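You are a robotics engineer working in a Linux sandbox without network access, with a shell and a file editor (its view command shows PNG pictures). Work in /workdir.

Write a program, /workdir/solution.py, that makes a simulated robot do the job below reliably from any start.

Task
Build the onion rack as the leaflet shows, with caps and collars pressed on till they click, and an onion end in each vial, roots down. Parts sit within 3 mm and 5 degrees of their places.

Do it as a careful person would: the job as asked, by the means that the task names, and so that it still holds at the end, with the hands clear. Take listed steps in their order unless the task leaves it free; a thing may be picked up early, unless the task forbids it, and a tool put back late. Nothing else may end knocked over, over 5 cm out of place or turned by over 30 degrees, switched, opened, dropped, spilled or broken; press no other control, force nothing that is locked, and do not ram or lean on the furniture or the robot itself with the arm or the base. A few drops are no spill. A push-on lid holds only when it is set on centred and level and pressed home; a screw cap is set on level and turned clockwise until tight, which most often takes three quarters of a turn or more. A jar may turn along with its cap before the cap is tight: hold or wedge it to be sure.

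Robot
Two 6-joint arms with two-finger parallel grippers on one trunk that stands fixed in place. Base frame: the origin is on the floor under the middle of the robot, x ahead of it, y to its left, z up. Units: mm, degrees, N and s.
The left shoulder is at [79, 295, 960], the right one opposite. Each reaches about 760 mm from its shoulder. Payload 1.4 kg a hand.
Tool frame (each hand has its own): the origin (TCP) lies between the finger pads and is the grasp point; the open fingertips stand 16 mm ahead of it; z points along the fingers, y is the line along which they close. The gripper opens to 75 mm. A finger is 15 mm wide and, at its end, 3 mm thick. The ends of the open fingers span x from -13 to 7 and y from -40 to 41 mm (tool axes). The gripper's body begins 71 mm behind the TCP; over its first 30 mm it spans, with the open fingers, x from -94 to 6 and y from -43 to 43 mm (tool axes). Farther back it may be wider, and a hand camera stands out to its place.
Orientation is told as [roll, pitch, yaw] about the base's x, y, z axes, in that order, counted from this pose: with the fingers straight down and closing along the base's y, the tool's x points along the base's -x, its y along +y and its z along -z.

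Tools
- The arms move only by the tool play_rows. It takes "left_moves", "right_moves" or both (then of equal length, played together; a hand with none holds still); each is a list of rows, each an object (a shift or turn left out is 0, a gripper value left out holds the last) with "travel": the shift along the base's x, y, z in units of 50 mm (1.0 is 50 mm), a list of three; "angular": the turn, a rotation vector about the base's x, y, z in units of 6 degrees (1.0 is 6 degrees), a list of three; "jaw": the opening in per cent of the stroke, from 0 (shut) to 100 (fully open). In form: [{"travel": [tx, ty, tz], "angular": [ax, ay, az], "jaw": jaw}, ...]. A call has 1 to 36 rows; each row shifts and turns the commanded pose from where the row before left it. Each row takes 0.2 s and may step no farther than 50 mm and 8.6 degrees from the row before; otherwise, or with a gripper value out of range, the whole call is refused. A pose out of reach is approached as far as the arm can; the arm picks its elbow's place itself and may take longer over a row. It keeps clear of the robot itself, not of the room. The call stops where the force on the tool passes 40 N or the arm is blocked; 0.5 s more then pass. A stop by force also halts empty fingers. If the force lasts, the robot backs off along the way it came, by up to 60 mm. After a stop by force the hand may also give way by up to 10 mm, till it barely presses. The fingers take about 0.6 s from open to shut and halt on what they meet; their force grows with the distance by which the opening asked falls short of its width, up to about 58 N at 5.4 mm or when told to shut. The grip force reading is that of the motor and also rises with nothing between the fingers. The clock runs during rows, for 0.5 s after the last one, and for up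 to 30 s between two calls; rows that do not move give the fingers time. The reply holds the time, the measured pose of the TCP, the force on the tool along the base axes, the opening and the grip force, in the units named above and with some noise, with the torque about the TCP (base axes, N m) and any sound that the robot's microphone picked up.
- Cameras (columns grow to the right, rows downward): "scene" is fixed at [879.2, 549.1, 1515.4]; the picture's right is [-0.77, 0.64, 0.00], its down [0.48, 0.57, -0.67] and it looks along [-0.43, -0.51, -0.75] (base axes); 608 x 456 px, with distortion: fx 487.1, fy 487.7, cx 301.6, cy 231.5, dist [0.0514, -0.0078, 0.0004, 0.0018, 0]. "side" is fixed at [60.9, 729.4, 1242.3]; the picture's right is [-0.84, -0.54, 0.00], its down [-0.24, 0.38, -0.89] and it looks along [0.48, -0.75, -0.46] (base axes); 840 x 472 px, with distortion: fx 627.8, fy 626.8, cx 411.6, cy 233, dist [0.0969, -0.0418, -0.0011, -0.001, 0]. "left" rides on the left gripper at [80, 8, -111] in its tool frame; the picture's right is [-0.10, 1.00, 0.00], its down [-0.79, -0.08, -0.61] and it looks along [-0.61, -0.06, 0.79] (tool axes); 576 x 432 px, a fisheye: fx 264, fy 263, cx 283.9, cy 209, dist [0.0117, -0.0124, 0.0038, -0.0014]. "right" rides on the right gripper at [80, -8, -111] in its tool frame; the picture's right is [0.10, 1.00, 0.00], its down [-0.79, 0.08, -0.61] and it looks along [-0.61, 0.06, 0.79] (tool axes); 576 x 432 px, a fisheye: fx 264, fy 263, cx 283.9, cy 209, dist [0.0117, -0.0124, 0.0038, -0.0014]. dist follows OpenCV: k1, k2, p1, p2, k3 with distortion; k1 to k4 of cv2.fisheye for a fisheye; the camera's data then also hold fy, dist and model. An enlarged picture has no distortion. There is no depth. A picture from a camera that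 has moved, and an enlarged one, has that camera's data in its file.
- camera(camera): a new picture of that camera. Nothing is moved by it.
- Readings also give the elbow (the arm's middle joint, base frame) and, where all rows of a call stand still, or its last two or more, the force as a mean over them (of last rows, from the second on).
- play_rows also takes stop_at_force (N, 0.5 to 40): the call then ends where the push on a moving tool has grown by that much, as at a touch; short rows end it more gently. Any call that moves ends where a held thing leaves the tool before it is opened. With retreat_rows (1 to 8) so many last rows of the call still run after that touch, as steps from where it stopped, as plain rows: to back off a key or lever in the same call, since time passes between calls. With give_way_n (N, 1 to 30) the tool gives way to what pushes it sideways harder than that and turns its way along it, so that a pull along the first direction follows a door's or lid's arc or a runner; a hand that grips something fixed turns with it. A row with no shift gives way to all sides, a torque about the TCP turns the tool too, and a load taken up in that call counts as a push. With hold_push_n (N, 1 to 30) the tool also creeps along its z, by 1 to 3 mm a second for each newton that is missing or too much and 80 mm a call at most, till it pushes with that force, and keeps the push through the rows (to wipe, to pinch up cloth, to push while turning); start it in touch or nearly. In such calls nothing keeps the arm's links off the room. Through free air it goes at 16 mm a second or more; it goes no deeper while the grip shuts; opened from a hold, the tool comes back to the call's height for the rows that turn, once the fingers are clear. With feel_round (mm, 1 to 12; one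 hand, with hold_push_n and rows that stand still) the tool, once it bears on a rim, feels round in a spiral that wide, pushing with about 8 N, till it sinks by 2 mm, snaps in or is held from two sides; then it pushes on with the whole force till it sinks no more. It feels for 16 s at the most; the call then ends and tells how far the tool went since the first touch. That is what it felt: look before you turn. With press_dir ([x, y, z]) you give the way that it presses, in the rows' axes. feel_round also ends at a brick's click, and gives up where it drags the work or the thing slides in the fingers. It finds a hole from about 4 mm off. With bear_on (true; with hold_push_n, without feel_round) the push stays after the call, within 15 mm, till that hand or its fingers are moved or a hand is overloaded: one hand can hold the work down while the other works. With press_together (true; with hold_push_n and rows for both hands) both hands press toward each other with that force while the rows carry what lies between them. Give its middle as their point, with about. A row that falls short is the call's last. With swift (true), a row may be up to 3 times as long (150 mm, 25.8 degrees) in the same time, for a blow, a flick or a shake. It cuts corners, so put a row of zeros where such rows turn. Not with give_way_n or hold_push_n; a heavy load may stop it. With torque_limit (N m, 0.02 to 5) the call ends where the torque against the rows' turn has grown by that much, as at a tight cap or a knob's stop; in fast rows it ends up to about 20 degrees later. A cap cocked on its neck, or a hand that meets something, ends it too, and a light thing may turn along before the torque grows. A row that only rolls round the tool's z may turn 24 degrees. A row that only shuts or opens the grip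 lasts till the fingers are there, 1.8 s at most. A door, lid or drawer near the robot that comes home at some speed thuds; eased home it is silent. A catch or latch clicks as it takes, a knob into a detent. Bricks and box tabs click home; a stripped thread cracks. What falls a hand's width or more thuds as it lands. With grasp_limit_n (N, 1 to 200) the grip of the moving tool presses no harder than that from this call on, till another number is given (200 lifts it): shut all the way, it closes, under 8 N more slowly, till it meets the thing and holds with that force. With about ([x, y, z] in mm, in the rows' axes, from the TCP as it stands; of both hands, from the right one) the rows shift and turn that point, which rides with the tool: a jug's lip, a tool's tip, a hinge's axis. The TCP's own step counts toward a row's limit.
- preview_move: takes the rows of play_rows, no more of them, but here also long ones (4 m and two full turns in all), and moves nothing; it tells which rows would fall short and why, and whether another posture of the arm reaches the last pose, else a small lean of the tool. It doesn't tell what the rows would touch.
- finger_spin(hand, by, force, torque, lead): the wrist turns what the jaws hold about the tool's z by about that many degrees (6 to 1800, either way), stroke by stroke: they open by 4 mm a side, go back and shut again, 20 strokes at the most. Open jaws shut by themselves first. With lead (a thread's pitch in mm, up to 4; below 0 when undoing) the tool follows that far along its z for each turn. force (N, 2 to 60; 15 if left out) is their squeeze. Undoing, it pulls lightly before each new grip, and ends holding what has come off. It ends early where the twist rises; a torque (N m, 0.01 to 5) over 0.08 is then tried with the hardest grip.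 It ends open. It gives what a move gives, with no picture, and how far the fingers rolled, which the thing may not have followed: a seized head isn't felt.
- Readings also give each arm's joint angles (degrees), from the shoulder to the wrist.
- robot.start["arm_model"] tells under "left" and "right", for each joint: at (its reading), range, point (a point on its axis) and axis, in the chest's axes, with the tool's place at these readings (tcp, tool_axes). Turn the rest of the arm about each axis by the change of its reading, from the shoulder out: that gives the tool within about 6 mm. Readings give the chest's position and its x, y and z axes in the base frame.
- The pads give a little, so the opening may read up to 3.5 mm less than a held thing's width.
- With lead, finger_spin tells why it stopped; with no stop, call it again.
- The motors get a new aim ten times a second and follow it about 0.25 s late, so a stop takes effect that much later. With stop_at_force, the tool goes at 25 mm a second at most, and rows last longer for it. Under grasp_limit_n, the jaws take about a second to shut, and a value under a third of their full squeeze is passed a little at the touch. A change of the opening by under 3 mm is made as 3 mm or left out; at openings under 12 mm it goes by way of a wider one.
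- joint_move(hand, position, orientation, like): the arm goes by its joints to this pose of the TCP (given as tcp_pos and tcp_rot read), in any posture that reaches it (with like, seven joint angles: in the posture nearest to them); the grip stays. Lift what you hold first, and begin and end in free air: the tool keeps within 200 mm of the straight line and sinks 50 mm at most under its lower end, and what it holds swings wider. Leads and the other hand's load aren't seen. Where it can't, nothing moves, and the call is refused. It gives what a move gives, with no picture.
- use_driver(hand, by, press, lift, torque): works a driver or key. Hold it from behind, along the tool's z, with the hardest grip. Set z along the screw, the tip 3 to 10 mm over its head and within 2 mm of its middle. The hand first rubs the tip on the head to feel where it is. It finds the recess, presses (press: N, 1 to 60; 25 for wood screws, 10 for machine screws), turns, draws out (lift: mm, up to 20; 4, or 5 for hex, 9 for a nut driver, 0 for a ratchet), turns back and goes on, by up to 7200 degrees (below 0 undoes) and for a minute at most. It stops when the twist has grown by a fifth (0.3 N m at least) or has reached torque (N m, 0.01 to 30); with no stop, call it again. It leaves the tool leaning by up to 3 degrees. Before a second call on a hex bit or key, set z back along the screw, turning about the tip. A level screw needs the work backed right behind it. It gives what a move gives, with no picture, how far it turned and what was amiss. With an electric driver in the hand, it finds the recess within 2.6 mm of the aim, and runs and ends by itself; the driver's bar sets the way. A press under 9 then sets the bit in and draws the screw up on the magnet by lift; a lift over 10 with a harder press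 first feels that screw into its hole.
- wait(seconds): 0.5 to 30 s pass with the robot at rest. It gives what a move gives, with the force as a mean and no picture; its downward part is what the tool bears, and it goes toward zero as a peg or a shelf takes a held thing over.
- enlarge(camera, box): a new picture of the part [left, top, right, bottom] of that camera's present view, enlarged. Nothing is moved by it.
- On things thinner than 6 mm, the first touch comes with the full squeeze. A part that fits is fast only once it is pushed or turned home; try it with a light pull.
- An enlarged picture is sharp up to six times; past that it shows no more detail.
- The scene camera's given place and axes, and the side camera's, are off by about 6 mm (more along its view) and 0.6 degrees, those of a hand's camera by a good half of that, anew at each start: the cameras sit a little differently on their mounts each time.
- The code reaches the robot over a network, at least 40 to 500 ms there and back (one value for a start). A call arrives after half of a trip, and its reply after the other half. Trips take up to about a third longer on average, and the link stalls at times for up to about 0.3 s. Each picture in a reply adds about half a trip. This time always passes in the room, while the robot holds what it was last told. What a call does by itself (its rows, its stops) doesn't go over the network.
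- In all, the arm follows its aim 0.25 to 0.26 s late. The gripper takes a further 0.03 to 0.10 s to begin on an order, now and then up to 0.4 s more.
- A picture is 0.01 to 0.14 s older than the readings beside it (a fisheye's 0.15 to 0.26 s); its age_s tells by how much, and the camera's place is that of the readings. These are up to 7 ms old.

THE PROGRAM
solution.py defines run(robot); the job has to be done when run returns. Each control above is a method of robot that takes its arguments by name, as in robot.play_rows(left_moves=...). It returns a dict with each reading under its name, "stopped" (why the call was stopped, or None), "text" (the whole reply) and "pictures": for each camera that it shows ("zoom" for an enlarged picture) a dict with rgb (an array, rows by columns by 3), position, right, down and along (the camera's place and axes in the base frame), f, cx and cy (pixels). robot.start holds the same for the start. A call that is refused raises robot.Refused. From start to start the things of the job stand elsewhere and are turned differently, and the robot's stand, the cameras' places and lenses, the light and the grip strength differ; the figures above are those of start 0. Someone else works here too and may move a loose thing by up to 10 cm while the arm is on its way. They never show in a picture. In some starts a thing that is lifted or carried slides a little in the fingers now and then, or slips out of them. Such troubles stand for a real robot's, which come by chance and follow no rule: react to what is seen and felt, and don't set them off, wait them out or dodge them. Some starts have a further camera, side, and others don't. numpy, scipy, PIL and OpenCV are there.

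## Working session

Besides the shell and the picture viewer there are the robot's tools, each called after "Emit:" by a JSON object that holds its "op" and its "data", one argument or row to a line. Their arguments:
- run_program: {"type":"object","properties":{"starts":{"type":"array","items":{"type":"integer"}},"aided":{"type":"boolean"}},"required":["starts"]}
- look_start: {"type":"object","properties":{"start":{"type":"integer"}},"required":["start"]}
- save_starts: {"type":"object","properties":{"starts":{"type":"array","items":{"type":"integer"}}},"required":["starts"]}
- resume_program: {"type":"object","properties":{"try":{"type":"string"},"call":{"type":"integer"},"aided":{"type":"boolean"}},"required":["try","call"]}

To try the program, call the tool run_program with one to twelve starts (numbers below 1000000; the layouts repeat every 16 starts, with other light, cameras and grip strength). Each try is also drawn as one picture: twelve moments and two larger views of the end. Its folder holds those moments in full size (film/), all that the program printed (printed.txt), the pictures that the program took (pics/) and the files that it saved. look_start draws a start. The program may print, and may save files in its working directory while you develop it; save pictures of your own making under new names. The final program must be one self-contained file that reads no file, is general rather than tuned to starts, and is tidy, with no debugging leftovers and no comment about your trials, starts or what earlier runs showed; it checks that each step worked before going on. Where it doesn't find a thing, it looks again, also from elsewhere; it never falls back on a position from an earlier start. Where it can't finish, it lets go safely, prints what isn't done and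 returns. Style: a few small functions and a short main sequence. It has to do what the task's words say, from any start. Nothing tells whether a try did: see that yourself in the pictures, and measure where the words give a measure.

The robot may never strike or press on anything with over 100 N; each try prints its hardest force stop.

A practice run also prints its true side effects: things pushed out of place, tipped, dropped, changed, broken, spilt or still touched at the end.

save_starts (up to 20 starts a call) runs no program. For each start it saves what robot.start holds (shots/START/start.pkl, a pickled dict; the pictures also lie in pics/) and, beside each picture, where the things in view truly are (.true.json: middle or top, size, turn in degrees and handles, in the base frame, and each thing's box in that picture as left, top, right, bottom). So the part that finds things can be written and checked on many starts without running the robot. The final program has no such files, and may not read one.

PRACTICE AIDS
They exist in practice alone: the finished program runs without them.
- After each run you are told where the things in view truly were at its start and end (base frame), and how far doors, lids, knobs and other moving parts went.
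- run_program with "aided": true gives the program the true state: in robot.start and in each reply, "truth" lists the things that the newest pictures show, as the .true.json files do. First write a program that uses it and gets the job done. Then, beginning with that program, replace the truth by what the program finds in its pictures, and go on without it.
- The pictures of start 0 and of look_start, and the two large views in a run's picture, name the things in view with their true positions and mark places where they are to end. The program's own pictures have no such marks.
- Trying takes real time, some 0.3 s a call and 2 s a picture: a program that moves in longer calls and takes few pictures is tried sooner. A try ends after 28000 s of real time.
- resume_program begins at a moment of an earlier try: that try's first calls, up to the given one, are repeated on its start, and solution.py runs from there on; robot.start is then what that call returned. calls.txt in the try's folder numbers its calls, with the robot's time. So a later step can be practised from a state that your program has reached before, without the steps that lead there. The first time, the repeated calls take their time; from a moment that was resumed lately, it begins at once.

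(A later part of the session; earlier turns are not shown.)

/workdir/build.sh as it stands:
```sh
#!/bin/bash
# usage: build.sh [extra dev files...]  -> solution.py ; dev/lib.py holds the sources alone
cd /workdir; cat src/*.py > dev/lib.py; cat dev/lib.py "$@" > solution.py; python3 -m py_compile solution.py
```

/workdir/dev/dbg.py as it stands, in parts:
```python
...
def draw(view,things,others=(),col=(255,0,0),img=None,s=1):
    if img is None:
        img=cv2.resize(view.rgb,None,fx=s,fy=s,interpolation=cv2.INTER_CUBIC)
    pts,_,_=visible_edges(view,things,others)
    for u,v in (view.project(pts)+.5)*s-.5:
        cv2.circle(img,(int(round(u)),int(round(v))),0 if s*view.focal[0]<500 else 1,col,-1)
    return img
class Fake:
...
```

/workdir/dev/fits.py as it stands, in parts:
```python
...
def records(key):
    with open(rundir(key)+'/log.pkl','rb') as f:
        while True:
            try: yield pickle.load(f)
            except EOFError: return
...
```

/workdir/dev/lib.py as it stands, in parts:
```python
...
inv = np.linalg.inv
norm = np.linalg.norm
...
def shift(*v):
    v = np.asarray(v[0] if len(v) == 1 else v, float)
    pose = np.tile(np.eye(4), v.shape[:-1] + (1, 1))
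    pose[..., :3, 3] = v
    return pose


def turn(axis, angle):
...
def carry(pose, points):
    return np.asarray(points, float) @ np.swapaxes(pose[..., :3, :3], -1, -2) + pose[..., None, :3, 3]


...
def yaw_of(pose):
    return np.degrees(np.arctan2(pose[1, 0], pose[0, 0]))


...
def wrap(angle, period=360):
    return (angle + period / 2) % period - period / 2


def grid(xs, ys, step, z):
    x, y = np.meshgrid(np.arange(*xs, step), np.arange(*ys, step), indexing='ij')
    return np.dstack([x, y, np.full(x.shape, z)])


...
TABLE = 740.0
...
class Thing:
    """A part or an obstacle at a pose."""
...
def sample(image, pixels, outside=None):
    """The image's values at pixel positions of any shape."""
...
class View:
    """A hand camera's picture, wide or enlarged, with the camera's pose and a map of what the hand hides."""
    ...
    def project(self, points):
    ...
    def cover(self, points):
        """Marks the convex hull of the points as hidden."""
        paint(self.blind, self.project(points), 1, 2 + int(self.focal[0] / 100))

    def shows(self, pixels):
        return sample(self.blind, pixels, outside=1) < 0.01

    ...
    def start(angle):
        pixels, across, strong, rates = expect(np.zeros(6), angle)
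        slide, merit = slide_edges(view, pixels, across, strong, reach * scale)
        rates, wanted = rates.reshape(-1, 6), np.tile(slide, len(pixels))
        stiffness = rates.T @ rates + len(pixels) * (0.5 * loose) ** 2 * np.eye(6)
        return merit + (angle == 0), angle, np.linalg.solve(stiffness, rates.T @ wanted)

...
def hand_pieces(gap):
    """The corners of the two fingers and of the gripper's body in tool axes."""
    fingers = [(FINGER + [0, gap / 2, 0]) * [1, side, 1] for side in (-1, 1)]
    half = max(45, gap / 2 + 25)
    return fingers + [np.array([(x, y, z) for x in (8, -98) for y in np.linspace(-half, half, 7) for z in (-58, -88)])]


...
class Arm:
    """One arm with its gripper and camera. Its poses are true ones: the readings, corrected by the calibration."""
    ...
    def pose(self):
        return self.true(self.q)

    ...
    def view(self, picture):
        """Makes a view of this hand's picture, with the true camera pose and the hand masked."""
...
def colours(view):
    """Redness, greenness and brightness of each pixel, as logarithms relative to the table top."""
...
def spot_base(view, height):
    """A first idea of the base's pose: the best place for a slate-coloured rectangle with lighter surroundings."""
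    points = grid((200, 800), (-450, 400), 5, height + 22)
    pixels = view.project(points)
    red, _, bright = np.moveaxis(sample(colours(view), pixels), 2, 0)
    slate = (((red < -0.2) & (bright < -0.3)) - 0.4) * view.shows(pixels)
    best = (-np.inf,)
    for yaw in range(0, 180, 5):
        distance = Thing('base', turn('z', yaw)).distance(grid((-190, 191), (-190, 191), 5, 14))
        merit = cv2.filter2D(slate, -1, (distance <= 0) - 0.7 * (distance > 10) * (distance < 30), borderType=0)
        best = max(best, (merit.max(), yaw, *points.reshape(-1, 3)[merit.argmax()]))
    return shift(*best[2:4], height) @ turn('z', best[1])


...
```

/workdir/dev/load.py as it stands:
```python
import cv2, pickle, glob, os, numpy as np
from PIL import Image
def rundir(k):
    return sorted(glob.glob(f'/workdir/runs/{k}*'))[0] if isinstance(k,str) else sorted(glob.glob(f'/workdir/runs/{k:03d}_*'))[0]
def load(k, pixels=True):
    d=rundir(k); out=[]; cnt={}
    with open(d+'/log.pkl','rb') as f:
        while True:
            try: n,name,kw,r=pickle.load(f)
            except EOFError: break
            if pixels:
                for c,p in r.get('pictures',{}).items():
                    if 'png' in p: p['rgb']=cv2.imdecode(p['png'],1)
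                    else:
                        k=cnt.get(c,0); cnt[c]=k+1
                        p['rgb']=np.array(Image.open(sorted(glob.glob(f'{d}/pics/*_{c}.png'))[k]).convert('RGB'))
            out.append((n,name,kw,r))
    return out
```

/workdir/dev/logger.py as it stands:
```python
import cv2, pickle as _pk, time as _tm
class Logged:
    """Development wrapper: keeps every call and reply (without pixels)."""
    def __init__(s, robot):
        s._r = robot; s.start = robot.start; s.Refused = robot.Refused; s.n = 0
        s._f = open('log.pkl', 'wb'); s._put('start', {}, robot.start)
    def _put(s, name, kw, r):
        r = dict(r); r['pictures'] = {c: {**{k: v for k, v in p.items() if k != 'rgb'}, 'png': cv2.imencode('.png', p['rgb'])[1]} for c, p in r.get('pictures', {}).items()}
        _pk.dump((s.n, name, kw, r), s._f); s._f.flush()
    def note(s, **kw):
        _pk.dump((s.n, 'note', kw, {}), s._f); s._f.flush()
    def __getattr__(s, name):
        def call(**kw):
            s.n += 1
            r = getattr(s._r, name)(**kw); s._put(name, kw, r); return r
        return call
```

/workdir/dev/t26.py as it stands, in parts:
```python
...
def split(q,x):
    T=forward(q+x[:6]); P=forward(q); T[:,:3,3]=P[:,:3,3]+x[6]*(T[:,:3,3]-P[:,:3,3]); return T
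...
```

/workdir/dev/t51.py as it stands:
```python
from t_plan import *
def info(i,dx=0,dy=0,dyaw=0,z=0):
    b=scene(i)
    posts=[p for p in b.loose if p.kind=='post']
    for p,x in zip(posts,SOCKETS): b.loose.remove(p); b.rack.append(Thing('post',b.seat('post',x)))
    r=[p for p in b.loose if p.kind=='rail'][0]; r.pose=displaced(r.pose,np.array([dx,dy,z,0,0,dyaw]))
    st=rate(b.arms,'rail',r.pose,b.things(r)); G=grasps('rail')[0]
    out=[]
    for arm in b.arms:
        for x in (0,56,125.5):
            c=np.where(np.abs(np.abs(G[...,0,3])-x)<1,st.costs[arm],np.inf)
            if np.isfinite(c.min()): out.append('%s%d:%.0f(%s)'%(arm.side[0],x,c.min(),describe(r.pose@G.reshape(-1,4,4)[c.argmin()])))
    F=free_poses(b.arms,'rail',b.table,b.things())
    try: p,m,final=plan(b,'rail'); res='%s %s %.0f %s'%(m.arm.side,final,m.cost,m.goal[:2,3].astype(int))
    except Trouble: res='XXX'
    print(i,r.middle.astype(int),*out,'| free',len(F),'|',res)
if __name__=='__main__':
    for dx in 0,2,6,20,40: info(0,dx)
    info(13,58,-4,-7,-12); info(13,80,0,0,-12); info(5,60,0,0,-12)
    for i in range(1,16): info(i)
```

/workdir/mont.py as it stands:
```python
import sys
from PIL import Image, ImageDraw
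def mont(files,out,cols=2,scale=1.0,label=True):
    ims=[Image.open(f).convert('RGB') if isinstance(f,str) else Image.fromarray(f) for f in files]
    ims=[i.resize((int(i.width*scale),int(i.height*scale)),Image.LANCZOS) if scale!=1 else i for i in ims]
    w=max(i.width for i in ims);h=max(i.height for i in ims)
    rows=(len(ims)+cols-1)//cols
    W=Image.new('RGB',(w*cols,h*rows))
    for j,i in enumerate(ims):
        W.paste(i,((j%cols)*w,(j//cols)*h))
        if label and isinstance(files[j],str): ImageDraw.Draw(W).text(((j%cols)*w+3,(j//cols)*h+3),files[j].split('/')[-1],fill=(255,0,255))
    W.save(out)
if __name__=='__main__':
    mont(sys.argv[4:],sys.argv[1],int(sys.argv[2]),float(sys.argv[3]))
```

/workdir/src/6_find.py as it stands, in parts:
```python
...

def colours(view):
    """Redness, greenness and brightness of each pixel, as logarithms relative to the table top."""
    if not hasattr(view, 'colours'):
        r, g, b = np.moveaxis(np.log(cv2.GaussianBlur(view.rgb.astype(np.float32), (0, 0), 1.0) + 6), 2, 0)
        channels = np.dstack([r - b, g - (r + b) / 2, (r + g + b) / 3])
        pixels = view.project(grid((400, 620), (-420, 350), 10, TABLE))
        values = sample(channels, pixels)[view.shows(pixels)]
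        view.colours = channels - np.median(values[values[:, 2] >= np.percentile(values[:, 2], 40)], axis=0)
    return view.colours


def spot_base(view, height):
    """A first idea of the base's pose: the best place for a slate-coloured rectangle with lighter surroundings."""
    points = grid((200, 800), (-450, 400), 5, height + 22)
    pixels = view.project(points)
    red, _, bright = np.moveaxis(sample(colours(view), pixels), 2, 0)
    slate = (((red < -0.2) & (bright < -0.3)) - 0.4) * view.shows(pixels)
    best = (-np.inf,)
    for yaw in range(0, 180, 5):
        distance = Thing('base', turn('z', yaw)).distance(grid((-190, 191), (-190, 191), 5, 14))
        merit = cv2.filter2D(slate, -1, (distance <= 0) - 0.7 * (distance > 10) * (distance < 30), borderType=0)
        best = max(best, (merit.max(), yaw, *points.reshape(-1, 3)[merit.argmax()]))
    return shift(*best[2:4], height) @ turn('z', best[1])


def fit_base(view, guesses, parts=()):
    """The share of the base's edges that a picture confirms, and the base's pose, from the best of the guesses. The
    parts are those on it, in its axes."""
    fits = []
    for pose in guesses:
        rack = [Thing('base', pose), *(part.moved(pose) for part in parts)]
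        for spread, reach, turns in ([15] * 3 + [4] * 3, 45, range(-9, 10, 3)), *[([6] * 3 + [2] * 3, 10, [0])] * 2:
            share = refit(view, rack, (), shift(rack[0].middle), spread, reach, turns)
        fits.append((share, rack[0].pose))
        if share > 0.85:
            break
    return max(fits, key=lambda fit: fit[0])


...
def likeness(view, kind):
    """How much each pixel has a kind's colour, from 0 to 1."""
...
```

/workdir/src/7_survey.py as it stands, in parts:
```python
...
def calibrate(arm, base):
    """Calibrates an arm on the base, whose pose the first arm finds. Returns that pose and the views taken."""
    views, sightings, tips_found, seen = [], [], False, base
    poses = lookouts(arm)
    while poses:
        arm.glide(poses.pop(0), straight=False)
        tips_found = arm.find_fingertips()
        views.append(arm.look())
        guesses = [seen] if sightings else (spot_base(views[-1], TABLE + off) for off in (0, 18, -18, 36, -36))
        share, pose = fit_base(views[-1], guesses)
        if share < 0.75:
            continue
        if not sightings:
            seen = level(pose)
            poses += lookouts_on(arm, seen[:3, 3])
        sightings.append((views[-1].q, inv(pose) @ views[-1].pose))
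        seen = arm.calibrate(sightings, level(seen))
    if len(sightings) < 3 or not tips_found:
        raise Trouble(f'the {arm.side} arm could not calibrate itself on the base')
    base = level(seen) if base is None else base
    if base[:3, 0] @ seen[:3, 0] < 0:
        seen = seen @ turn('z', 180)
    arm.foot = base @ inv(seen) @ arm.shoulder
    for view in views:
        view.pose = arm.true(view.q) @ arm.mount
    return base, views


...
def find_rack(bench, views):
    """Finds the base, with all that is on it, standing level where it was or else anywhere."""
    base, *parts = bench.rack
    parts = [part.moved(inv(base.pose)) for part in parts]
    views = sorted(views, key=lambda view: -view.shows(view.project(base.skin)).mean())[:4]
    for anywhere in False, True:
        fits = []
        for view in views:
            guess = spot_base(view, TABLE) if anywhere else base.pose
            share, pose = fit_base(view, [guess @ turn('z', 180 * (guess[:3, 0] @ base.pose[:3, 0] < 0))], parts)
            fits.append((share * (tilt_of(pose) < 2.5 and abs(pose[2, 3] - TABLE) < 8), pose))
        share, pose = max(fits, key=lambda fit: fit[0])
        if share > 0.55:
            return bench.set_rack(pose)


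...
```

```bash
cd /workdir/dev && export OMP_NUM_THREADS=1 OPENBLAS_NUM_THREADS=1 && python fits.py 028_start107:1-14 3 .8 && cat t52.py t_stock.py | head -120; cat dbg.py | head -80
```

```text
from t51 import *
from fits import records
def bench_of(key,which=1):
    cal={}; k=0; start=None
    for n,name,kw,r in records(key):
        if start is None and isinstance(r,dict) and 'arm_model' in r: start=r
        if name=='note' and kw.get('what')=='cal': cal[kw['side']]=kw
        if name=='note' and kw.get('what')=='stock':
            if k==which: break
            k+=1
    b=Bench(Fake(pickle.load(open('/workdir/shots/0/start.pkl','rb'))))
    for a in b.arms:
        c=cal[a.side]; a.zero,a.flex,a.mount,a.foot,a.offset=c['zero'],c['flex'],c['mount'],c['foot'],c['offset']
    T=[Thing(*t) for t in kw['things']]
    return b,T,kw
if __name__=='__main__':
    b,T,kw=bench_of(sys.argv[1]); print(kw['table'][0][:3,3],yaw_of(kw['table'][0]),kw['table'][1]); print([(t.kind,t.middle.astype(int)[:2].tolist()) for t in T])
"""t_stock.py RUN_startS...: redo the first take_stock and fit_base of a logged run, compare with the truth"""
from dbg import *
import time,lib
KINDS={'slate base':'base','square post':'post','vial rail':'rail','growing vial':'vial','green onion end':'onion','post cap':'cap','vial collar':'collar'}
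def stock(key,which=0):
    pics={}; truth=[]; k=0
    for n,name,kw,r in load(key):
        if name=='start': st=r
        for t in r.get('truth',[]):
            truth=[s for s in truth if not(s['name']==t['name'] and norm(np.subtract(s['centre'],t['centre']))<15)]+[t]
        if name=='camera': pics[n]=r['pictures'][kw['camera']]
        if name=='note' and kw.get('what')=='stock':
            if k==which: break
            k+=1
    views=[]
    for num,pose,tool,gap in kw['views']:
        v=View(pics[num]); v.pose=pose; views.append(v)
        for piece in hand_pieces(gap): v.cover(carry(tool,piece))
    things=[Thing(*t) for t in kw['things']]
    b=Bench(Fake(st)); b.rack=things[:kw['rack']]; b.table=Thing('table',*kw['table']); b.fixtures=[t for t in things if t.kind in('leaflet','wall','platform')]
    return b,views,truth
if __name__=='__main__':
  for key in sys.argv[1:]:
    b,views,truth=stock(key); t0=time.time()
    sh=[fit_base(v,[b.rack[0].pose])[0] for v in views]; t1=time.time()
    print(key,'base',' '.join('%.0f'%(100*s) for s in sh),'%.0fs'%(t1-t0))
    B=[t for t in truth if t['name']=='slate base'][0]; B=shift(*B['centre'][:2],740)@turn('z',B['yaw'])
    if B[:3,0]@b.rack[0].pose[:3,0]<0: B=B@turn('z',180)
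    W=b.rack[0].pose@inv(B); log=[]; c0=lib.confirm; cand0=lib.candidates; cm={}
    def cand(*a):
        r=cand0(*a); cm.update({p:m for m,p in r}); return r
    def conf(v,p,o):
        s=c0(v,p,o); log.append((p,s)); return s
    lib.confirm=conf; lib.candidates=cand; take_stock(b,views); lib.confirm=c0; lib.candidates=cand0
    for kind in SEATS:
        T=[(carry(W,[t['centre']])[0],t['yaw']+yaw_of(W)) for t in truth if KINDS[t['name']]==kind]; o=[]
        for p,s in log:
            if p.kind==kind:
                c,y=min(T,key=lambda t:norm(t[0]-p.middle)); d=norm((c-p.middle)[:2])
                o.append('%s%.0fx%.0f:%s'%('+' if p in b.loose else '-',100*cm[p],100*s,('%.0f'%d+('/%.0f'%wrap(yaw_of(p.pose)-y,90) if kind=='post' else '')) if d<30 else 'X'))
        print('  ',kind,*o,end=';')
    print(' %.0fs'%(time.time()-t1),flush=True)
"""Offline helpers."""
import sys; sys.path[:0]=['/workdir','/workdir/dev']
from lib import *
from load import load
from mont import mont
np.set_printoptions(precision=2,suppress=True,linewidth=170)
def draw(view,things,others=(),col=(255,0,0),img=None,s=1):
    if img is None:
        img=cv2.resize(view.rgb,None,fx=s,fy=s,interpolation=cv2.INTER_CUBIC)
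    pts,_,_=visible_edges(view,things,others)
    for u,v in (view.project(pts)+.5)*s-.5:
        cv2.circle(img,(int(round(u)),int(round(v))),0 if s*view.focal[0]<500 else 1,col,-1)
    return img
class Fake:
    def __init__(s,start): s.start=start
def tpose(t,h):
    return shift(np.array(t['centre'])-[0,0,h/2])@turn('z',t.get('turn',0))
def survey_of(key):
    """views with calibrated poses, base, arms, truth moved into the program's world"""
    L=load(key); st=L[0][3]; arms={s:Arm(Fake(st),s) for s in('left','right')}; views=[]; truth=[]
    pics={'left':[],'right':[]}
    for n,name,kw,r in L:
        for t in r.get('truth',[]):
            if not any(t['name']==s['name'] and t['centre']==s['centre'] for s in truth): truth.append(t)
        if name=="play_rows":
            a=arms["left" if "left_moves" in kw else "right"]; a.reply=r; m=a.joints(a.reading); a.q=np.clip(a.q,m-PLAY,m+PLAY)
        if name=="camera": r["pictures"][kw["camera"]]["state"]=(arms[kw["camera"]].reply,arms[kw["camera"]].q)
        if name=='camera': pics[kw['camera']].append(r['pictures'][kw['camera']])
        if name=='note' and kw.get('what')=='cal':
            a=arms[kw['side']]; a.zero,a.flex,a.mount,a.foot=kw['zero'],kw['flex'],kw['mount'],kw['foot']; base=kw['base']
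            for p in pics[kw['side']]:
                a.reply,a.q=p["state"]; v=a.view(p); v.side=a.side; views.append(v)
    b=[t for t in truth if t['name']=='slate base'][0]
    B=shift(*b['centre'][:2],740)@turn('z',b['yaw'])
    if B[:3,0]@base[:3,0]<0: B=B@turn('z',180)
    W=base@inv(B)
    kinds={'slate base':'base','square post':'post','vial rail':'rail','growing vial':'vial','green onion end':'onion','post cap':'cap','vial collar':'collar'}
    things=[]
    for t in truth:
        k=kinds[t['name']]; h=SHAPES[k][-1][4]
        P=W@shift(t['centre'])@turn('z',t['yaw'])
        if k=='onion': P=P@turn('x',-90)
        things.append(Thing(k,P@shift(0,0,-h/2)))
    return views,base,arms,things
def trace(key,side,first=0,last=10**9):
    """commanded (accumulated) and read joint angles per call"""
    L=load(key,pixels=False); a=Arm(Fake({**L[0][3],'pictures':load_start_pics(key)}),side); aim=a.reading; out=[]
    for n,name,kw,r in L[1:]:
        if name=='play_rows' and side+'_moves' in kw:
            path=[]
            for row in kw[side+'_moves']:
                aim=displaced(aim,np.r_[np.array(row.get('travel',[0,0,0]))*50,np.array(row.get('angular',[0,0,0]))*6]); path.append(a.joints(aim))
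            a.reply=r
            if first<=n<=last: out.append((n,np.array(path),a.joints(a.reading),r,kw))
            if r['stopped']: aim=a.reading
        elif name=='note' and first<=n<=last: out.append((n,None,None,None,kw))
    return out
def load_start_pics(key):
    import pickle,load as _l
    r=pickle.load(open(_l.rundir(key)+'/log.pkl','rb'))[3]
    return {c:{**p,'rgb':cv2.imdecode(p['png'],1)} for c,p in r['pictures'].items()}
```

View /tmp/m1.png

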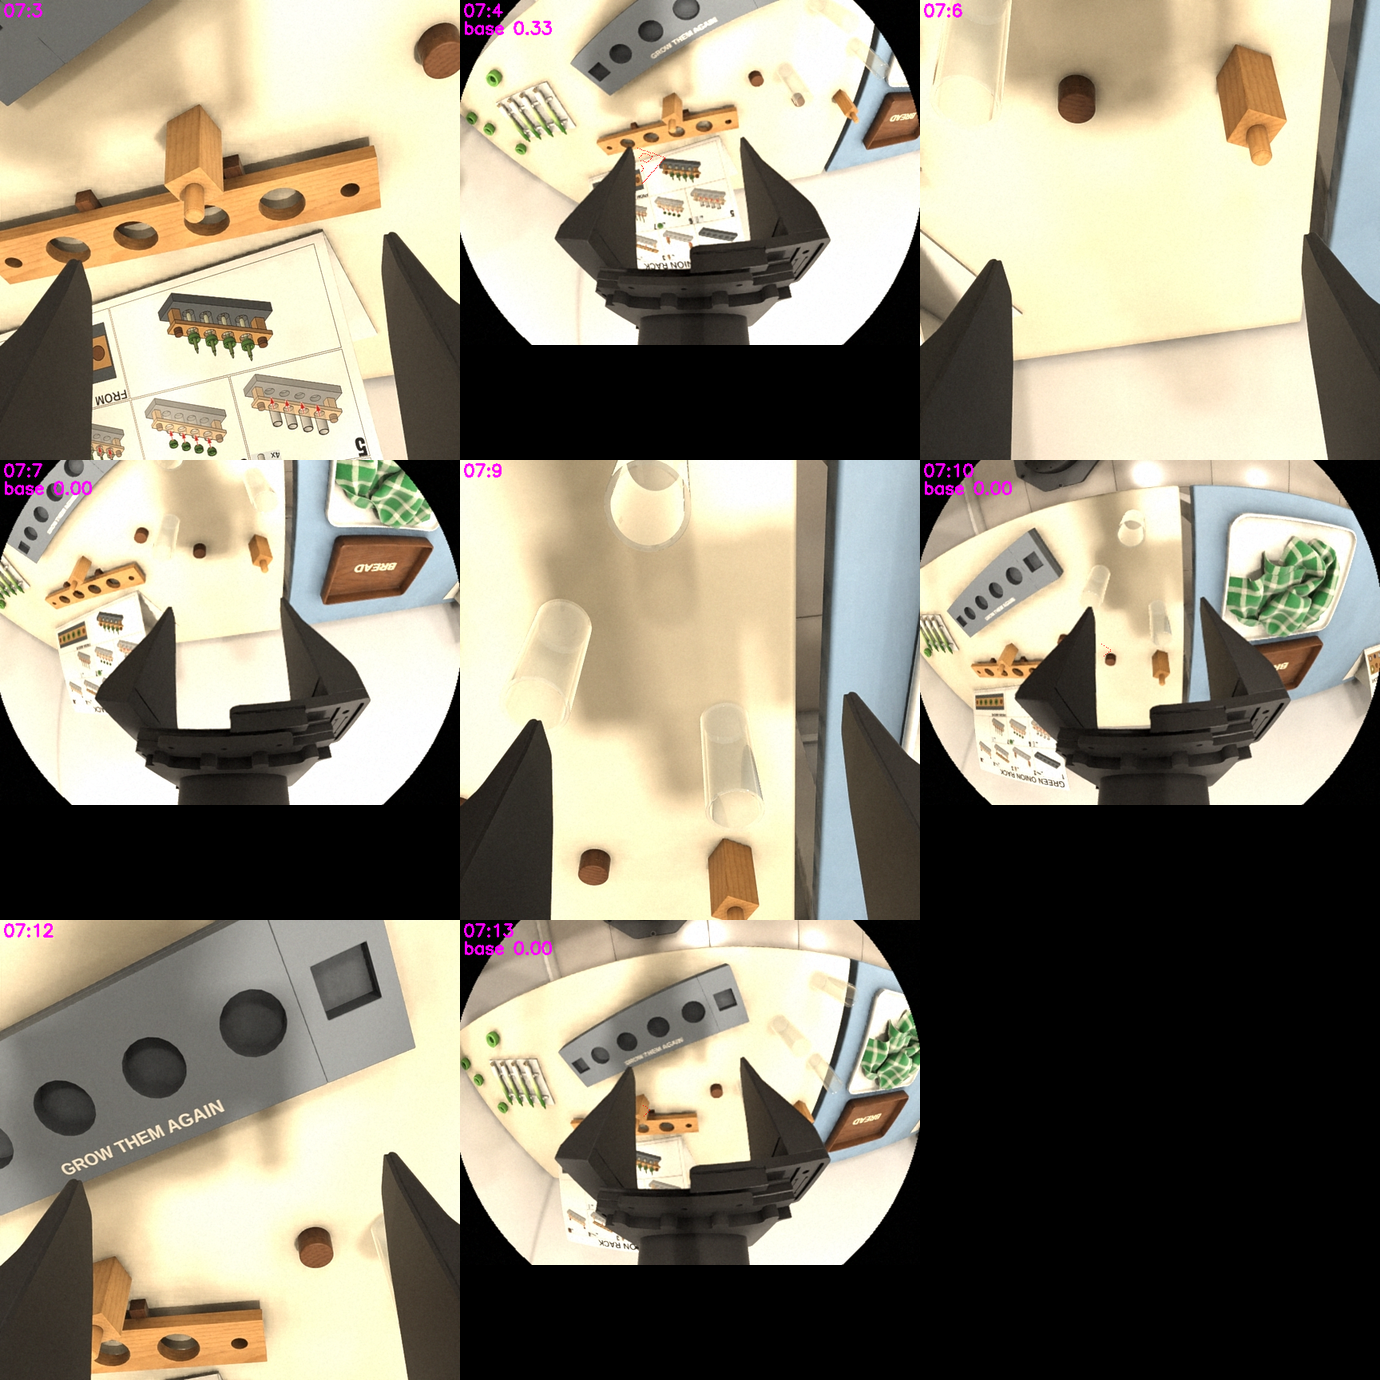

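```bash
cd /workdir/dev && export OMP_NUM_THREADS=1 OPENBLAS_NUM_THREADS=1 && ls ../runs | wc -l && ls ../runs | tr '\n' ' ' && ls ../shots | tr '\n' ' ' && df -h /workdir | tail -1 && cat load.py && cat > t60.py <<'EOF'
from dbg import *
from fits import records
key=sys.argv[1]
for n,name,kw,r in records(key):
    if name=='start': st=r
    if name=='camera' and n<15:
        p=r['pictures'][kw['camera']]; p['rgb']=cv2.imdecode(p['png'],1)
        v=View(p); c=colours(v)
        pixels = v.project(grid((400, 620), (-420, 350), 10, TABLE))
        vals=sample(v.rgb.astype(np.float32),pixels)[v.shows(pixels)]
        print(n,'table rgb pct',np.percentile(vals,[10,40,70,90],axis=0).astype(int).tolist())
        if n==13:
            for (u,w) in [(300,90),(320,80),(250,110),(200,130),(420,180),(400,120),(120,90),(300,160),(368,213),(245,238),(260,258),(92,148),(88,233)]:
                print((u,w),v.rgb[w,u],c[w,u])
            cv2.imwrite('/tmp/m1.png',v.rgb[...,::-1])
EOF
python t60.py 028_start107
```

```text
117
002_start0 003_start0 004_start0 004_start4 005_start0 006_start0 006_start4 007_start16 007_start17 007_start18 007_start19 007_start20 007_start21 007_start22 007_start23 008_start20 009_start22 010_start22 011_start22 012_start17 012_start22 013_start17 013_start19 013_start22 013_start24 014_start17 014_start24 015_start17 015_start19 015_start22 015_start24 016_start17 016_start18 016_start19 016_start20 017_start32 017_start33 017_start34 017_start35 017_start36 017_start37 017_start38 017_start39 018_start37 019_start40 019_start41 019_start42 019_start43 019_start44 019_start45 019_start46 019_start47 020_start40 020_start43 021_start41 021_start44 021_start46 022_start48 022_start49 022_start50 022_start51 022_start52 022_start53 022_start54 022_start55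 022_start56 022_start57 022_start61 022_start63 023_start48 023_start64 023_start66 023_start67 023_start69 023_start71 023_start74 023_start75 023_start76 023_start77 023_start78 023_start79 024_start64 025_start80 025_start82 025_start85 025_start91 025_start93 026_start80 026_start85 026_start87 026_start91 026_start93 026_start96 027_start100 027_start101 027_start102 027_start103 027_start109 027_start112 027_start77 027_start80 027_start96 027_start97 027_start98 027_start99 028_start104 028_start105 028_start106 028_start107 028_start108 028_start110 028_start111 028_start113 028_start125 028_start128 028_start144 028_start96 0 1 10 11 12 13 14 15 2 3 4 5 6 7 8 9 /dev/vda        252G   13G   69G  16% /
import cv2, pickle, glob, os, numpy as np
from PIL import Image
def rundir(k):
    return sorted(glob.glob(f'/workdir/runs/{k}*'))[0] if isinstance(k,str) else sorted(glob.glob(f'/workdir/runs/{k:03d}_*'))[0]
def load(k, pixels=True):
    d=rundir(k); out=[]; cnt={}
    with open(d+'/log.pkl','rb') as f:
        while True:
            try: n,name,kw,r=pickle.load(f)
            except EOFError: break
            if pixels:
                for c,p in r.get('pictures',{}).items():
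                    if 'png' in p: p['rgb']=cv2.imdecode(p['png'],1)
                    else:
                        k=cnt.get(c,0); cnt[c]=k+1
                        p['rgb']=np.array(Image.open(sorted(glob.glob(f'{d}/pics/*_{c}.png'))[k]).convert('RGB'))
            out.append((n,name,kw,r))
    return out
4 table rgb pct [[136, 122, 101], [251, 234, 190], [254, 254, 222], [255, 255, 248]]
7 table rgb pct [[172, 151, 97], [242, 214, 175], [254, 254, 220], [255, 255, 241]]
10 table rgb pct [[84, 77, 48], [209, 187, 156], [254, 248, 202], [255, 254, 219]]
13 table rgb pct [[61, 53, 45], [218, 194, 159], [254, 252, 206], [255, 254, 224]]
(300, 90) [174 172 168] [-0.16 -0.06 -0.32]
(320, 80) [177 174 168] [-0.15 -0.06 -0.3 ]
(250, 110) [119 118 114] [-0.14 -0.06 -0.69]
(200, 130) [120 118 113] [-0.13 -0.06 -0.68]
(420, 180) [255 255 241] [-0.14 -0.05  0.06]
(400, 120) [249 229 188] [ 0.07 -0.02 -0.06]
(120, 90) [255 255 221] [-0.05 -0.    0.02]
(300, 160) [217 191 153] [ 0.14 -0.02 -0.23]
(368, 213) [68 58 47] [ 0.14 -0.04 -1.34]
(245, 238) [186 165 132] [ 0.14 -0.03 -0.42]
(260, 258) [92 77 58] [ 0.27 -0.02 -1.12]
(92, 148) [255 252 204] [ 0.02  0.02 -0.  ]
(88, 233) [255 255 200] [ 0.05  0.06 -0.07]
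```

```bash
cd /workdir/dev && export OMP_NUM_THREADS=1 OPENBLAS_NUM_THREADS=1 && cat > t61.py <<'EOF'
from dbg import *
from fits import records
import glob,os
seen=set()
for d in sorted(glob.glob('/workdir/runs/0[12]*'))[::-1]:
    key=os.path.basename(d); s=key.split('start')[1]
    if s in seen or key<'017' or not os.path.exists(d+'/log.pkl'): continue
    seen.add(s); o={}
    for n,name,kw,r in records(key):
        if name=='camera' and kw['camera'] not in o:
            p=r['pictures'][kw['camera']]; p['rgb']=cv2.imdecode(p['png'],1)
            v=View(p); pixels = v.project(grid((400, 620), (-420, 350), 10, TABLE))
            vals=sample(v.rgb.astype(np.float32),pixels)[v.shows(pixels)]
            o[kw['camera']]=(np.percentile(vals,70,axis=0).astype(int).tolist(),int(100*(vals.max(1)>248).mean()))
            if len(o)==2: break
        if n>60: break
    print(s,*['%s %d%%'%v for v in o.values()],end=' | ')
EOF
python t61.py
```

```text
96 [173, 153, 130] 0% [166, 163, 147] 0% | 144 [144, 139, 118] 0% [160, 152, 130] 0% | 128 [217, 197, 166] 2% [207, 191, 165] 0% | 125 [197, 187, 157] 0% [209, 197, 167] 0% | 113 [217, 186, 150] 13% [175, 157, 130] 0% | 111 [213, 201, 172] 0% [197, 182, 153] 0% | 110 [196, 185, 164] 0% [201, 196, 172] 0% | 108 [206, 194, 160] 1% [183, 174, 147] 0% | 107 [254, 254, 222] 65% | 106 [196, 183, 159] 0% [217, 199, 172] 7% | 105 [193, 182, 162] 0% [213, 186, 154] 10% | 104 [224, 215, 192] 14% [177, 167, 144] 0% | 99 [176, 173, 152] 0% [206, 193, 167] 0% | 98 [220, 218, 199] 2% [213, 203, 181] 0% | 97 [204, 198, 172] 0% [226, 222, 196] 19% | 80 [211, 198, 171] 0% [227, 219, 197] 18% | 77 [204, 193, 161] 0% [247, 226, 183] 29% | 112 [193, 188, 160] 0% [243, 230, 199] 27% | 109 [195, 175, 143] 0% [208, 204, 175] 0% | 103 [157, 142, 117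] 0% [176, 158, 129] 0% | 102 [195, 184, 154] 0% [217, 201, 173] 4% | 101 [179, 153, 128] 0% [211, 207, 189] 0% | 100 [158, 156, 143] 0% [167, 165, 148] 0% | 93 [195, 183, 151] 0% [203, 194, 164] 0% | 91 [192, 181, 158] 0% [193, 185, 165] 0% | 87 [152, 148, 136] 0% [187, 179, 165] 0% | 85 [193, 182, 153] 0% [230, 219, 185] 0% | 82 [168, 163, 149] 0% [226, 207, 178] 24% | 79 [182, 165, 145] 0% [173, 170, 154] 0% | 78 [181, 174, 162] 0% [210, 205, 189] 0% | 76 [175, 160, 134] 0% [196, 174, 143] 0% | 75 [181, 168, 141] 0% [190, 182, 159] 0% | 74 [158, 159, 142] 0% [156, 149, 131] 0% | 71 [154, 152, 136] 0% [156, 144, 121] 0% | 69 [227, 222, 188] 10% [218, 206, 175] 1% | 67 [191, 191, 182] 0% [236, 228, 207] 16% | 66 [212, 207, 184] 2% [219, 207, 173] 0% | 64 [161, 157, 131] 0% [177, 171, 144] 0% | 48 [237, 218, 182] 20% [228, 203, 166] 10% | 63 [153, 145, 129] 0% [157, 149, 133] 0% | 61 [185, 168, 146] 0% [209, 195, 175] 0% | 57 [169, 166, 152] 0% [164, 162, 150] 0% | 56 [220, 207, 181] 2% [188, 193, 176] 0% | 55 [241, 217, 183] 23% [205, 186, 160] 0% | 54 [209, 195, 157] 0% [214, 198, 166] 1% | 53 [216, 182, 143] 4% [237, 232, 204] 16% | 52 [191, 172, 145] 0% [198, 182, 154] 0% | 51 [170, 156, 127] 0% [193, 180, 152] 0% | 50 [220, 209, 183] 13% [199, 188, 163] 0% | 49 [177, 175, 150] 0% [183, 161, 130] 0% | 46 [146, 147, 131] 0% [187, 189, 171] 0% | 44 [195, 185, 159] 0% [199, 192, 161] 0% | 41 [159, 153, 130] 0% [195, 181, 152] 0% | 43 [212, 195, 173] 0% [239, 227, 199] 23% | 40 [154, 145, 122] 0% [159, 149, 123] 0% | 47 [181, 161, 135] 0% [219, 192, 162] 1% | 45 [215, 202, 168] 0% [229, 202, 167] 1% | 42 [212, 187, 157] 0% [205, 185, 152] 0% | 37 [161, 153, 134] 0% | 39 [186, 164, 140] 0% [174, 161, 143] 0% | 38 [192, 175, 150] 0% [164, 158, 138] 0% | 36 [171, 163, 154]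 0% [169, 158, 141] 0% | 35 [218, 211, 193] 14% [220, 206, 187] 0% | 34 [209, 206, 191] 1% [221, 209, 186] 4% | 33 [206, 207, 181] 0% [194, 190, 174] 0% | 32 [164, 152, 138] 0% [171, 165, 155] 0% | 
```

```bash
cd /workdir && python - <<'EOF'
import re
p='src/6_find.py'; s=open(p).read()
old=s[s.index('def colours(view):'):s.index('def spot_base')]
new='''def colours(view):
    """Redness, greenness and brightness of each pixel, as logarithms relative to the table top. Red and green that are
    burnt out are taken to be as much stronger than blue as they are on the table."""
    if not hasattr(view, 'colours'):
        mix = np.float32([[1, 0, -1], [-0.5, 1, -0.5], [1 / 3, 1 / 3, 1 / 3]]).T
        rgb = cv2.GaussianBlur(view.rgb.astype(np.float32), (0, 0), 1.0)
        pixels = view.project(grid((400, 620), (-420, 350), 10, TABLE))
        values = sample(rgb, pixels)[view.shows(pixels)]
        values = np.log(values[values.max(1) <= max(248, np.percentile(values.max(1), 10))] + 6) @ mix
        table = np.median(values[values[:, 2] >= np.percentile(values[:, 2], 40)], axis=0) @ inv(mix)
        light = np.log(rgb + 6) - table
        for channel in 1, 0:
            burnt = (rgb[..., channel] > 248) & (rgb[..., 2] < 245)
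            light[burnt, channel] = light[burnt, channel:].max(1)
        view.colours = light @ mix
    return view.colours


'''
s=s.replace(old,new); open(p,'w').write(s)
EOF
./build.sh dev/logger.py dev/hooks.py; cd dev; export OMP_NUM_THREADS=1 OPENBLAS_NUM_THREADS=1; cat > t62.py <<'EOF'
"""slate colour margins in the first pictures"""
from dbg import *
from fits import records
import glob,os
seen=set()
for d in sorted(glob.glob('/workdir/runs/0[12]*'))[::-1]:
    key=os.path.basename(d); s=key.split('start')[1]
    if s in seen or key<'022' or not os.path.exists(d+'/log.pkl'): continue
    seen.add(s); o=[]; k=0; B=None
    for n,name,kw,r in records(key):
        for t in r.get('truth',[]) if isinstance(r,dict) else []:
            if t['name']=='slate base' and B is None: B=shift(*t['centre'][:2],740)@turn('z',t['yaw'])
        if name=='camera' and kw['camera']=='left' and B is not None:
            p=r['pictures'][kw['camera']]; p['rgb']=cv2.imdecode(p['png'],1)
            v=View(p); tool=v.pose@inv(Arm(Fake(pickle.load(open('/workdir/shots/0/start.pkl','rb'))),'left').mount) if 0 else None
            g=spot_base(v,TABLE); pts=carry(g,grid((-140,141),(-35,36),5,28).reshape(-1,3)); px=v.project(pts); c=sample(colours(v),px)[v.shows(px)]
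            o.append('%.0f/%.0f r%.2f b%.2f'%(norm((g-B)[:2,3]),wrap(yaw_of(g)-yaw_of(B),180),np.percentile(c[:,0],80),np.percentile(c[:,2],80)))
            k+=1
            if k==1: break
        if n>15: break
    print(s,*o,end=' | ')
EOF
python t62.py
```

```text
96 13/0 r-0.28 b-0.49 | 144 17/0 r-0.28 b-0.47 | 128 9/0 r-0.25 b-0.43 | 125 9/2 r-0.28 b-0.49 | 113 4/-3 r-0.26 b-0.44 | 111 14/-2 r-0.27 b-0.47 | 110 26/0 r-0.26 b-0.46 | 108 14/3 r-0.26 b-0.51 | 107 26/12 r-0.23 b-0.41 | 106 23/3 r-0.28 b-0.49 | 105 20/4 r-0.28 b-0.35 | 104 15/-1 r-0.25 b-0.43 | 99 20/-3 r-0.28 b-0.50 | 98 12/0 r-0.24 b-0.37 | 97 9/-3 r-0.26 b-0.49 | 80 14/0 r-0.24 b-0.43 | 77 8/2 r-0.26 b-0.49 | 112 14/-5 r-0.27 b-0.46 | 109 9/2 r-0.26 b-0.47 | 103 34/0 r-0.27 b-0.46 | 102 13/-2 r-0.26 b-0.45 | 101 20/1 r-0.28 b-0.44 | 100 76/3 r-0.30 b-0.43 | 93 2/2 r-0.28 b-0.50 | 91 11/2 r-0.28 b-0.44 | 87 30/-5 r-0.28 b-0.44 | 85 21/1 r-0.25 b-0.44 | 82 17/0 r-0.28 b-0.43 | 79 20/-2 r-0.27 b-0.49 | 78 23/0 r-0.27 b-0.46 | 76 19/3 r-0.27 b-0.52 | 75 8/2 r-0.25 b-0.44 | 74 15/3 r-0.28 b-0.48 | 71 33/-5 r-0.29 b-0.46 | 69 25/1 r-0.26 b-0.36 | 67 20/-3 r-0.27 b-0.47 | 66 12/0 r-0.23 b-0.38 | 64 20/0 r-0.27 b-0.46 | 48 14/0 r-0.26 b-0.41 | 63 14/-2 r-0.30 b-0.50 | 61 9/2 r-0.28 b-0.50 | 57 31/4 r-0.30 b-0.35 | 56 9/-1 r-0.27 b-0.48 | 55 23/0 r-0.26 b-0.24 | 54 6/-2 r-0.24 b-0.45 | 53 24/1 r-0.26 b-0.41 | 52 46/3 r-0.28 b-0.42 | 51 9/-3 r-0.28 b-0.49 | 50 17/0 r-0.28 b-0.32 | 49 2/-3 r-0.27 b-0.52 | 
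```

```bash
cd /workdir/dev; export OMP_NUM_THREADS=1 OPENBLAS_NUM_THREADS=1; cat > t62.py <<'EOF'
"""spot_base thresholds in the lookout pictures"""
from dbg import *
from fits import records
import glob,os,inspect,lib
src=inspect.getsource(lib.spot_base); F={}
for a,b in [(-.2,-.3),(-.14,-.18),(-.14,-.3),(-.1,-.15)]:
    g=dict(vars(lib)); exec(src.replace('red < -0.2','red < %g'%a).replace('bright < -0.3','bright < %g'%b),g); F[a,b]=g['spot_base']
seen=set(); E=[]
for d in sorted(glob.glob('/workdir/runs/0[12]*'))[::-1]:
    key=os.path.basename(d); s=key.split('start')[1]
    if s in seen or key<'022' or not os.path.exists(d+'/log.pkl'): continue
    seen.add(s); k={'left':0,'right':0}; B=None
    for n,name,kw,r in records(key):
        if name=='start':
            for p in r['pictures'].values(): p['rgb']=cv2.imdecode(p['png'],1)
            arms={x:Arm(Fake(r),x) for x in k}
        for t in r.get('truth',[]) if isinstance(r,dict) else []:
            if t['name']=='slate base' and B is None: B=shift(*t['centre'][:2],740)@turn('z',t['yaw'])
        if name=='camera' and B is not None and k[kw['camera']]<4:
            k[kw['camera']]+=1
            p=r['pictures'][kw['camera']]; p['rgb']=cv2.imdecode(p['png'],1)
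            v=View(p)
            for piece in hand_pieces(75): v.cover(carry(v.pose@inv(arms[kw['camera']].mount),piece))
            if v.shows(v.project(Thing('base',B).skin)).mean()<.6: continue
            e=[]
            for f in F.values():
                g=f(v,TABLE); e.append(norm((g-B)[:2,3])<55 and abs(wrap(yaw_of(g)-yaw_of(B),180))<9)
            E.append(e)
            if len(set(e))>1: print(s,n,np.array(e,int),end=' ')
        if n>70 or min(k.values())==4: break
print(len(E),np.mean(E,0))
EOF
time python t62.py
```

```text
144 13 [1 1 1 0] 108 41 [1 0 1 0] 108 44 [1 0 1 0] 107 4 [0 1 0 1] 107 10 [0 0 0 1] 107 13 [0 1 1 1] 104 41 [1 0 1 0] 99 44 [1 0 0 0] 98 10 [0 1 0 1] 98 38 [0 1 0 1] 77 10 [1 0 0 0] 77 41 [1 0 1 0] 109 41 [1 1 1 0] 109 44 [1 1 1 0] 101 13 [1 1 1 0] 100 13 [1 0 1 0] 93 41 [1 0 1 0] 82 10 [1 1 0 1] 76 41 [1 0 1 0] 76 44 [1 1 1 0] 67 44 [1 0 1 0] 66 10 [1 1 0 1] 61 30 [1 0 0 0] 61 32 [1 0 1 0] 56 30 [1 0 1 0] 55 6 [0 1 1 1] 53 13 [1 1 1 0] 53 33 [1 0 1 0] 53 35 [1 0 1 0] 51 41 [1 0 1 0] 370 [0.98 0.95 0.97 0.94]
real	1m58.032s
user	1m48.269s
sys	0m1.362s
```

```bash
cd /workdir && python - <<'EOF'
p='src/6_find.py'; s=open(p).read()
old=s[s.index('def spot_base'):s.index('def fit_base')]
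new='''def spot_base(view, heights):
    """Ideas of the base's pose: the best places for a bluish dark rectangle with lighter surroundings."""
    for height, margin in product(heights, (0.1, 0.055)):
        points = grid((200, 800), (-450, 400), 5, height + 22)
        pixels = view.project(points)
        red, _, bright = np.moveaxis(sample(colours(view), pixels), 2, 0)
        slate = (((red < -2 * margin) & (bright < -3 * margin)) - 0.4) * view.shows(pixels)
        best = (-np.inf,)
        for yaw in range(0, 180, 5):
            distance = Thing('base', turn('z', yaw)).distance(grid((-190, 191), (-190, 191), 5, 14))
            merit = cv2.filter2D(slate, -1, (distance <= 0) - 0.7 * (distance > 10) * (distance < 30), borderType=0)
            best = max(best, (merit.max(), yaw, *points.reshape(-1, 3)[merit.argmax()]))
        yield shift(*best[2:4], height) @ turn('z', best[1])


'''
s=s.replace(old,new); open(p,'w').write(s)
p='src/7_survey.py'; s=open(p).read()
s=s.replace("""(spot_base(views[-1], TABLE + off) for off in (0, 18, -18, 36, -36))""","""spot_base(views[-1], TABLE + np.array([0, 18, -18, 36, -36]))""")
s=s.replace("""            guess = spot_base(view, TABLE) if anywhere else base.pose
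            share, pose = fit_base(view, [guess @ turn('z', 180 * (guess[:3, 0] @ base.pose[:3, 0] < 0))], parts)
""","""            guesses = [guess @ turn('z', 180 * (guess[:3, 0] @ base.pose[:3, 0] < 0))
                       for guess in (spot_base(view, [TABLE]) if anywhere else [base.pose])]
            share, pose = fit_base(view, guesses, parts)
""")
open(p,'w').write(s)
EOF
./build.sh dev/logger.py dev/hooks.py; cd dev; export OMP_NUM_THREADS=1 OPENBLAS_NUM_THREADS=1; cat > t63.py <<'EOF'
from dbg import *
from fits import records
import time
ims=[]
for n,name,kw,r in records(sys.argv[1]):
    if name=='start':
        for p in r['pictures'].values(): p['rgb']=cv2.imdecode(p['png'],1)
        arm=Arm(Fake(r),'left')
    if name=='camera' and n<15:
        p=r['pictures'][kw['camera']]; p['rgb']=cv2.imdecode(p['png'],1); v=View(p); t0=time.time()
        for piece in hand_pieces(75): v.cover(carry(v.pose@inv(arm.mount),piece))
        s,pose=fit_base(v,spot_base(v,TABLE+np.array([0,18,-18,36,-36]))); print(n,'%.2f'%s,pose[:3,3],'%.0fs'%(time.time()-t0))
        ims+=[draw(v,[Thing('base',pose)]),(255*np.dstack([likeness(v,'cap'),likeness(v,'onion'),likeness(v,'post')])).astype(np.uint8),(255*np.dstack([likeness(v,'table')]*3)).astype(np.uint8)]
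mont(ims,'/tmp/m1.png',3,.7)
EOF
python t63.py 028_start107
```

```text
4 0.94 [385.72  58.69 739.54] 0s
7 0.95 [387.52  47.36 742.1 ] 0s
10 0.96 [390.58  50.76 746.22] 1s
13 0.98 [384.7   56.95 741.87] 1s
```

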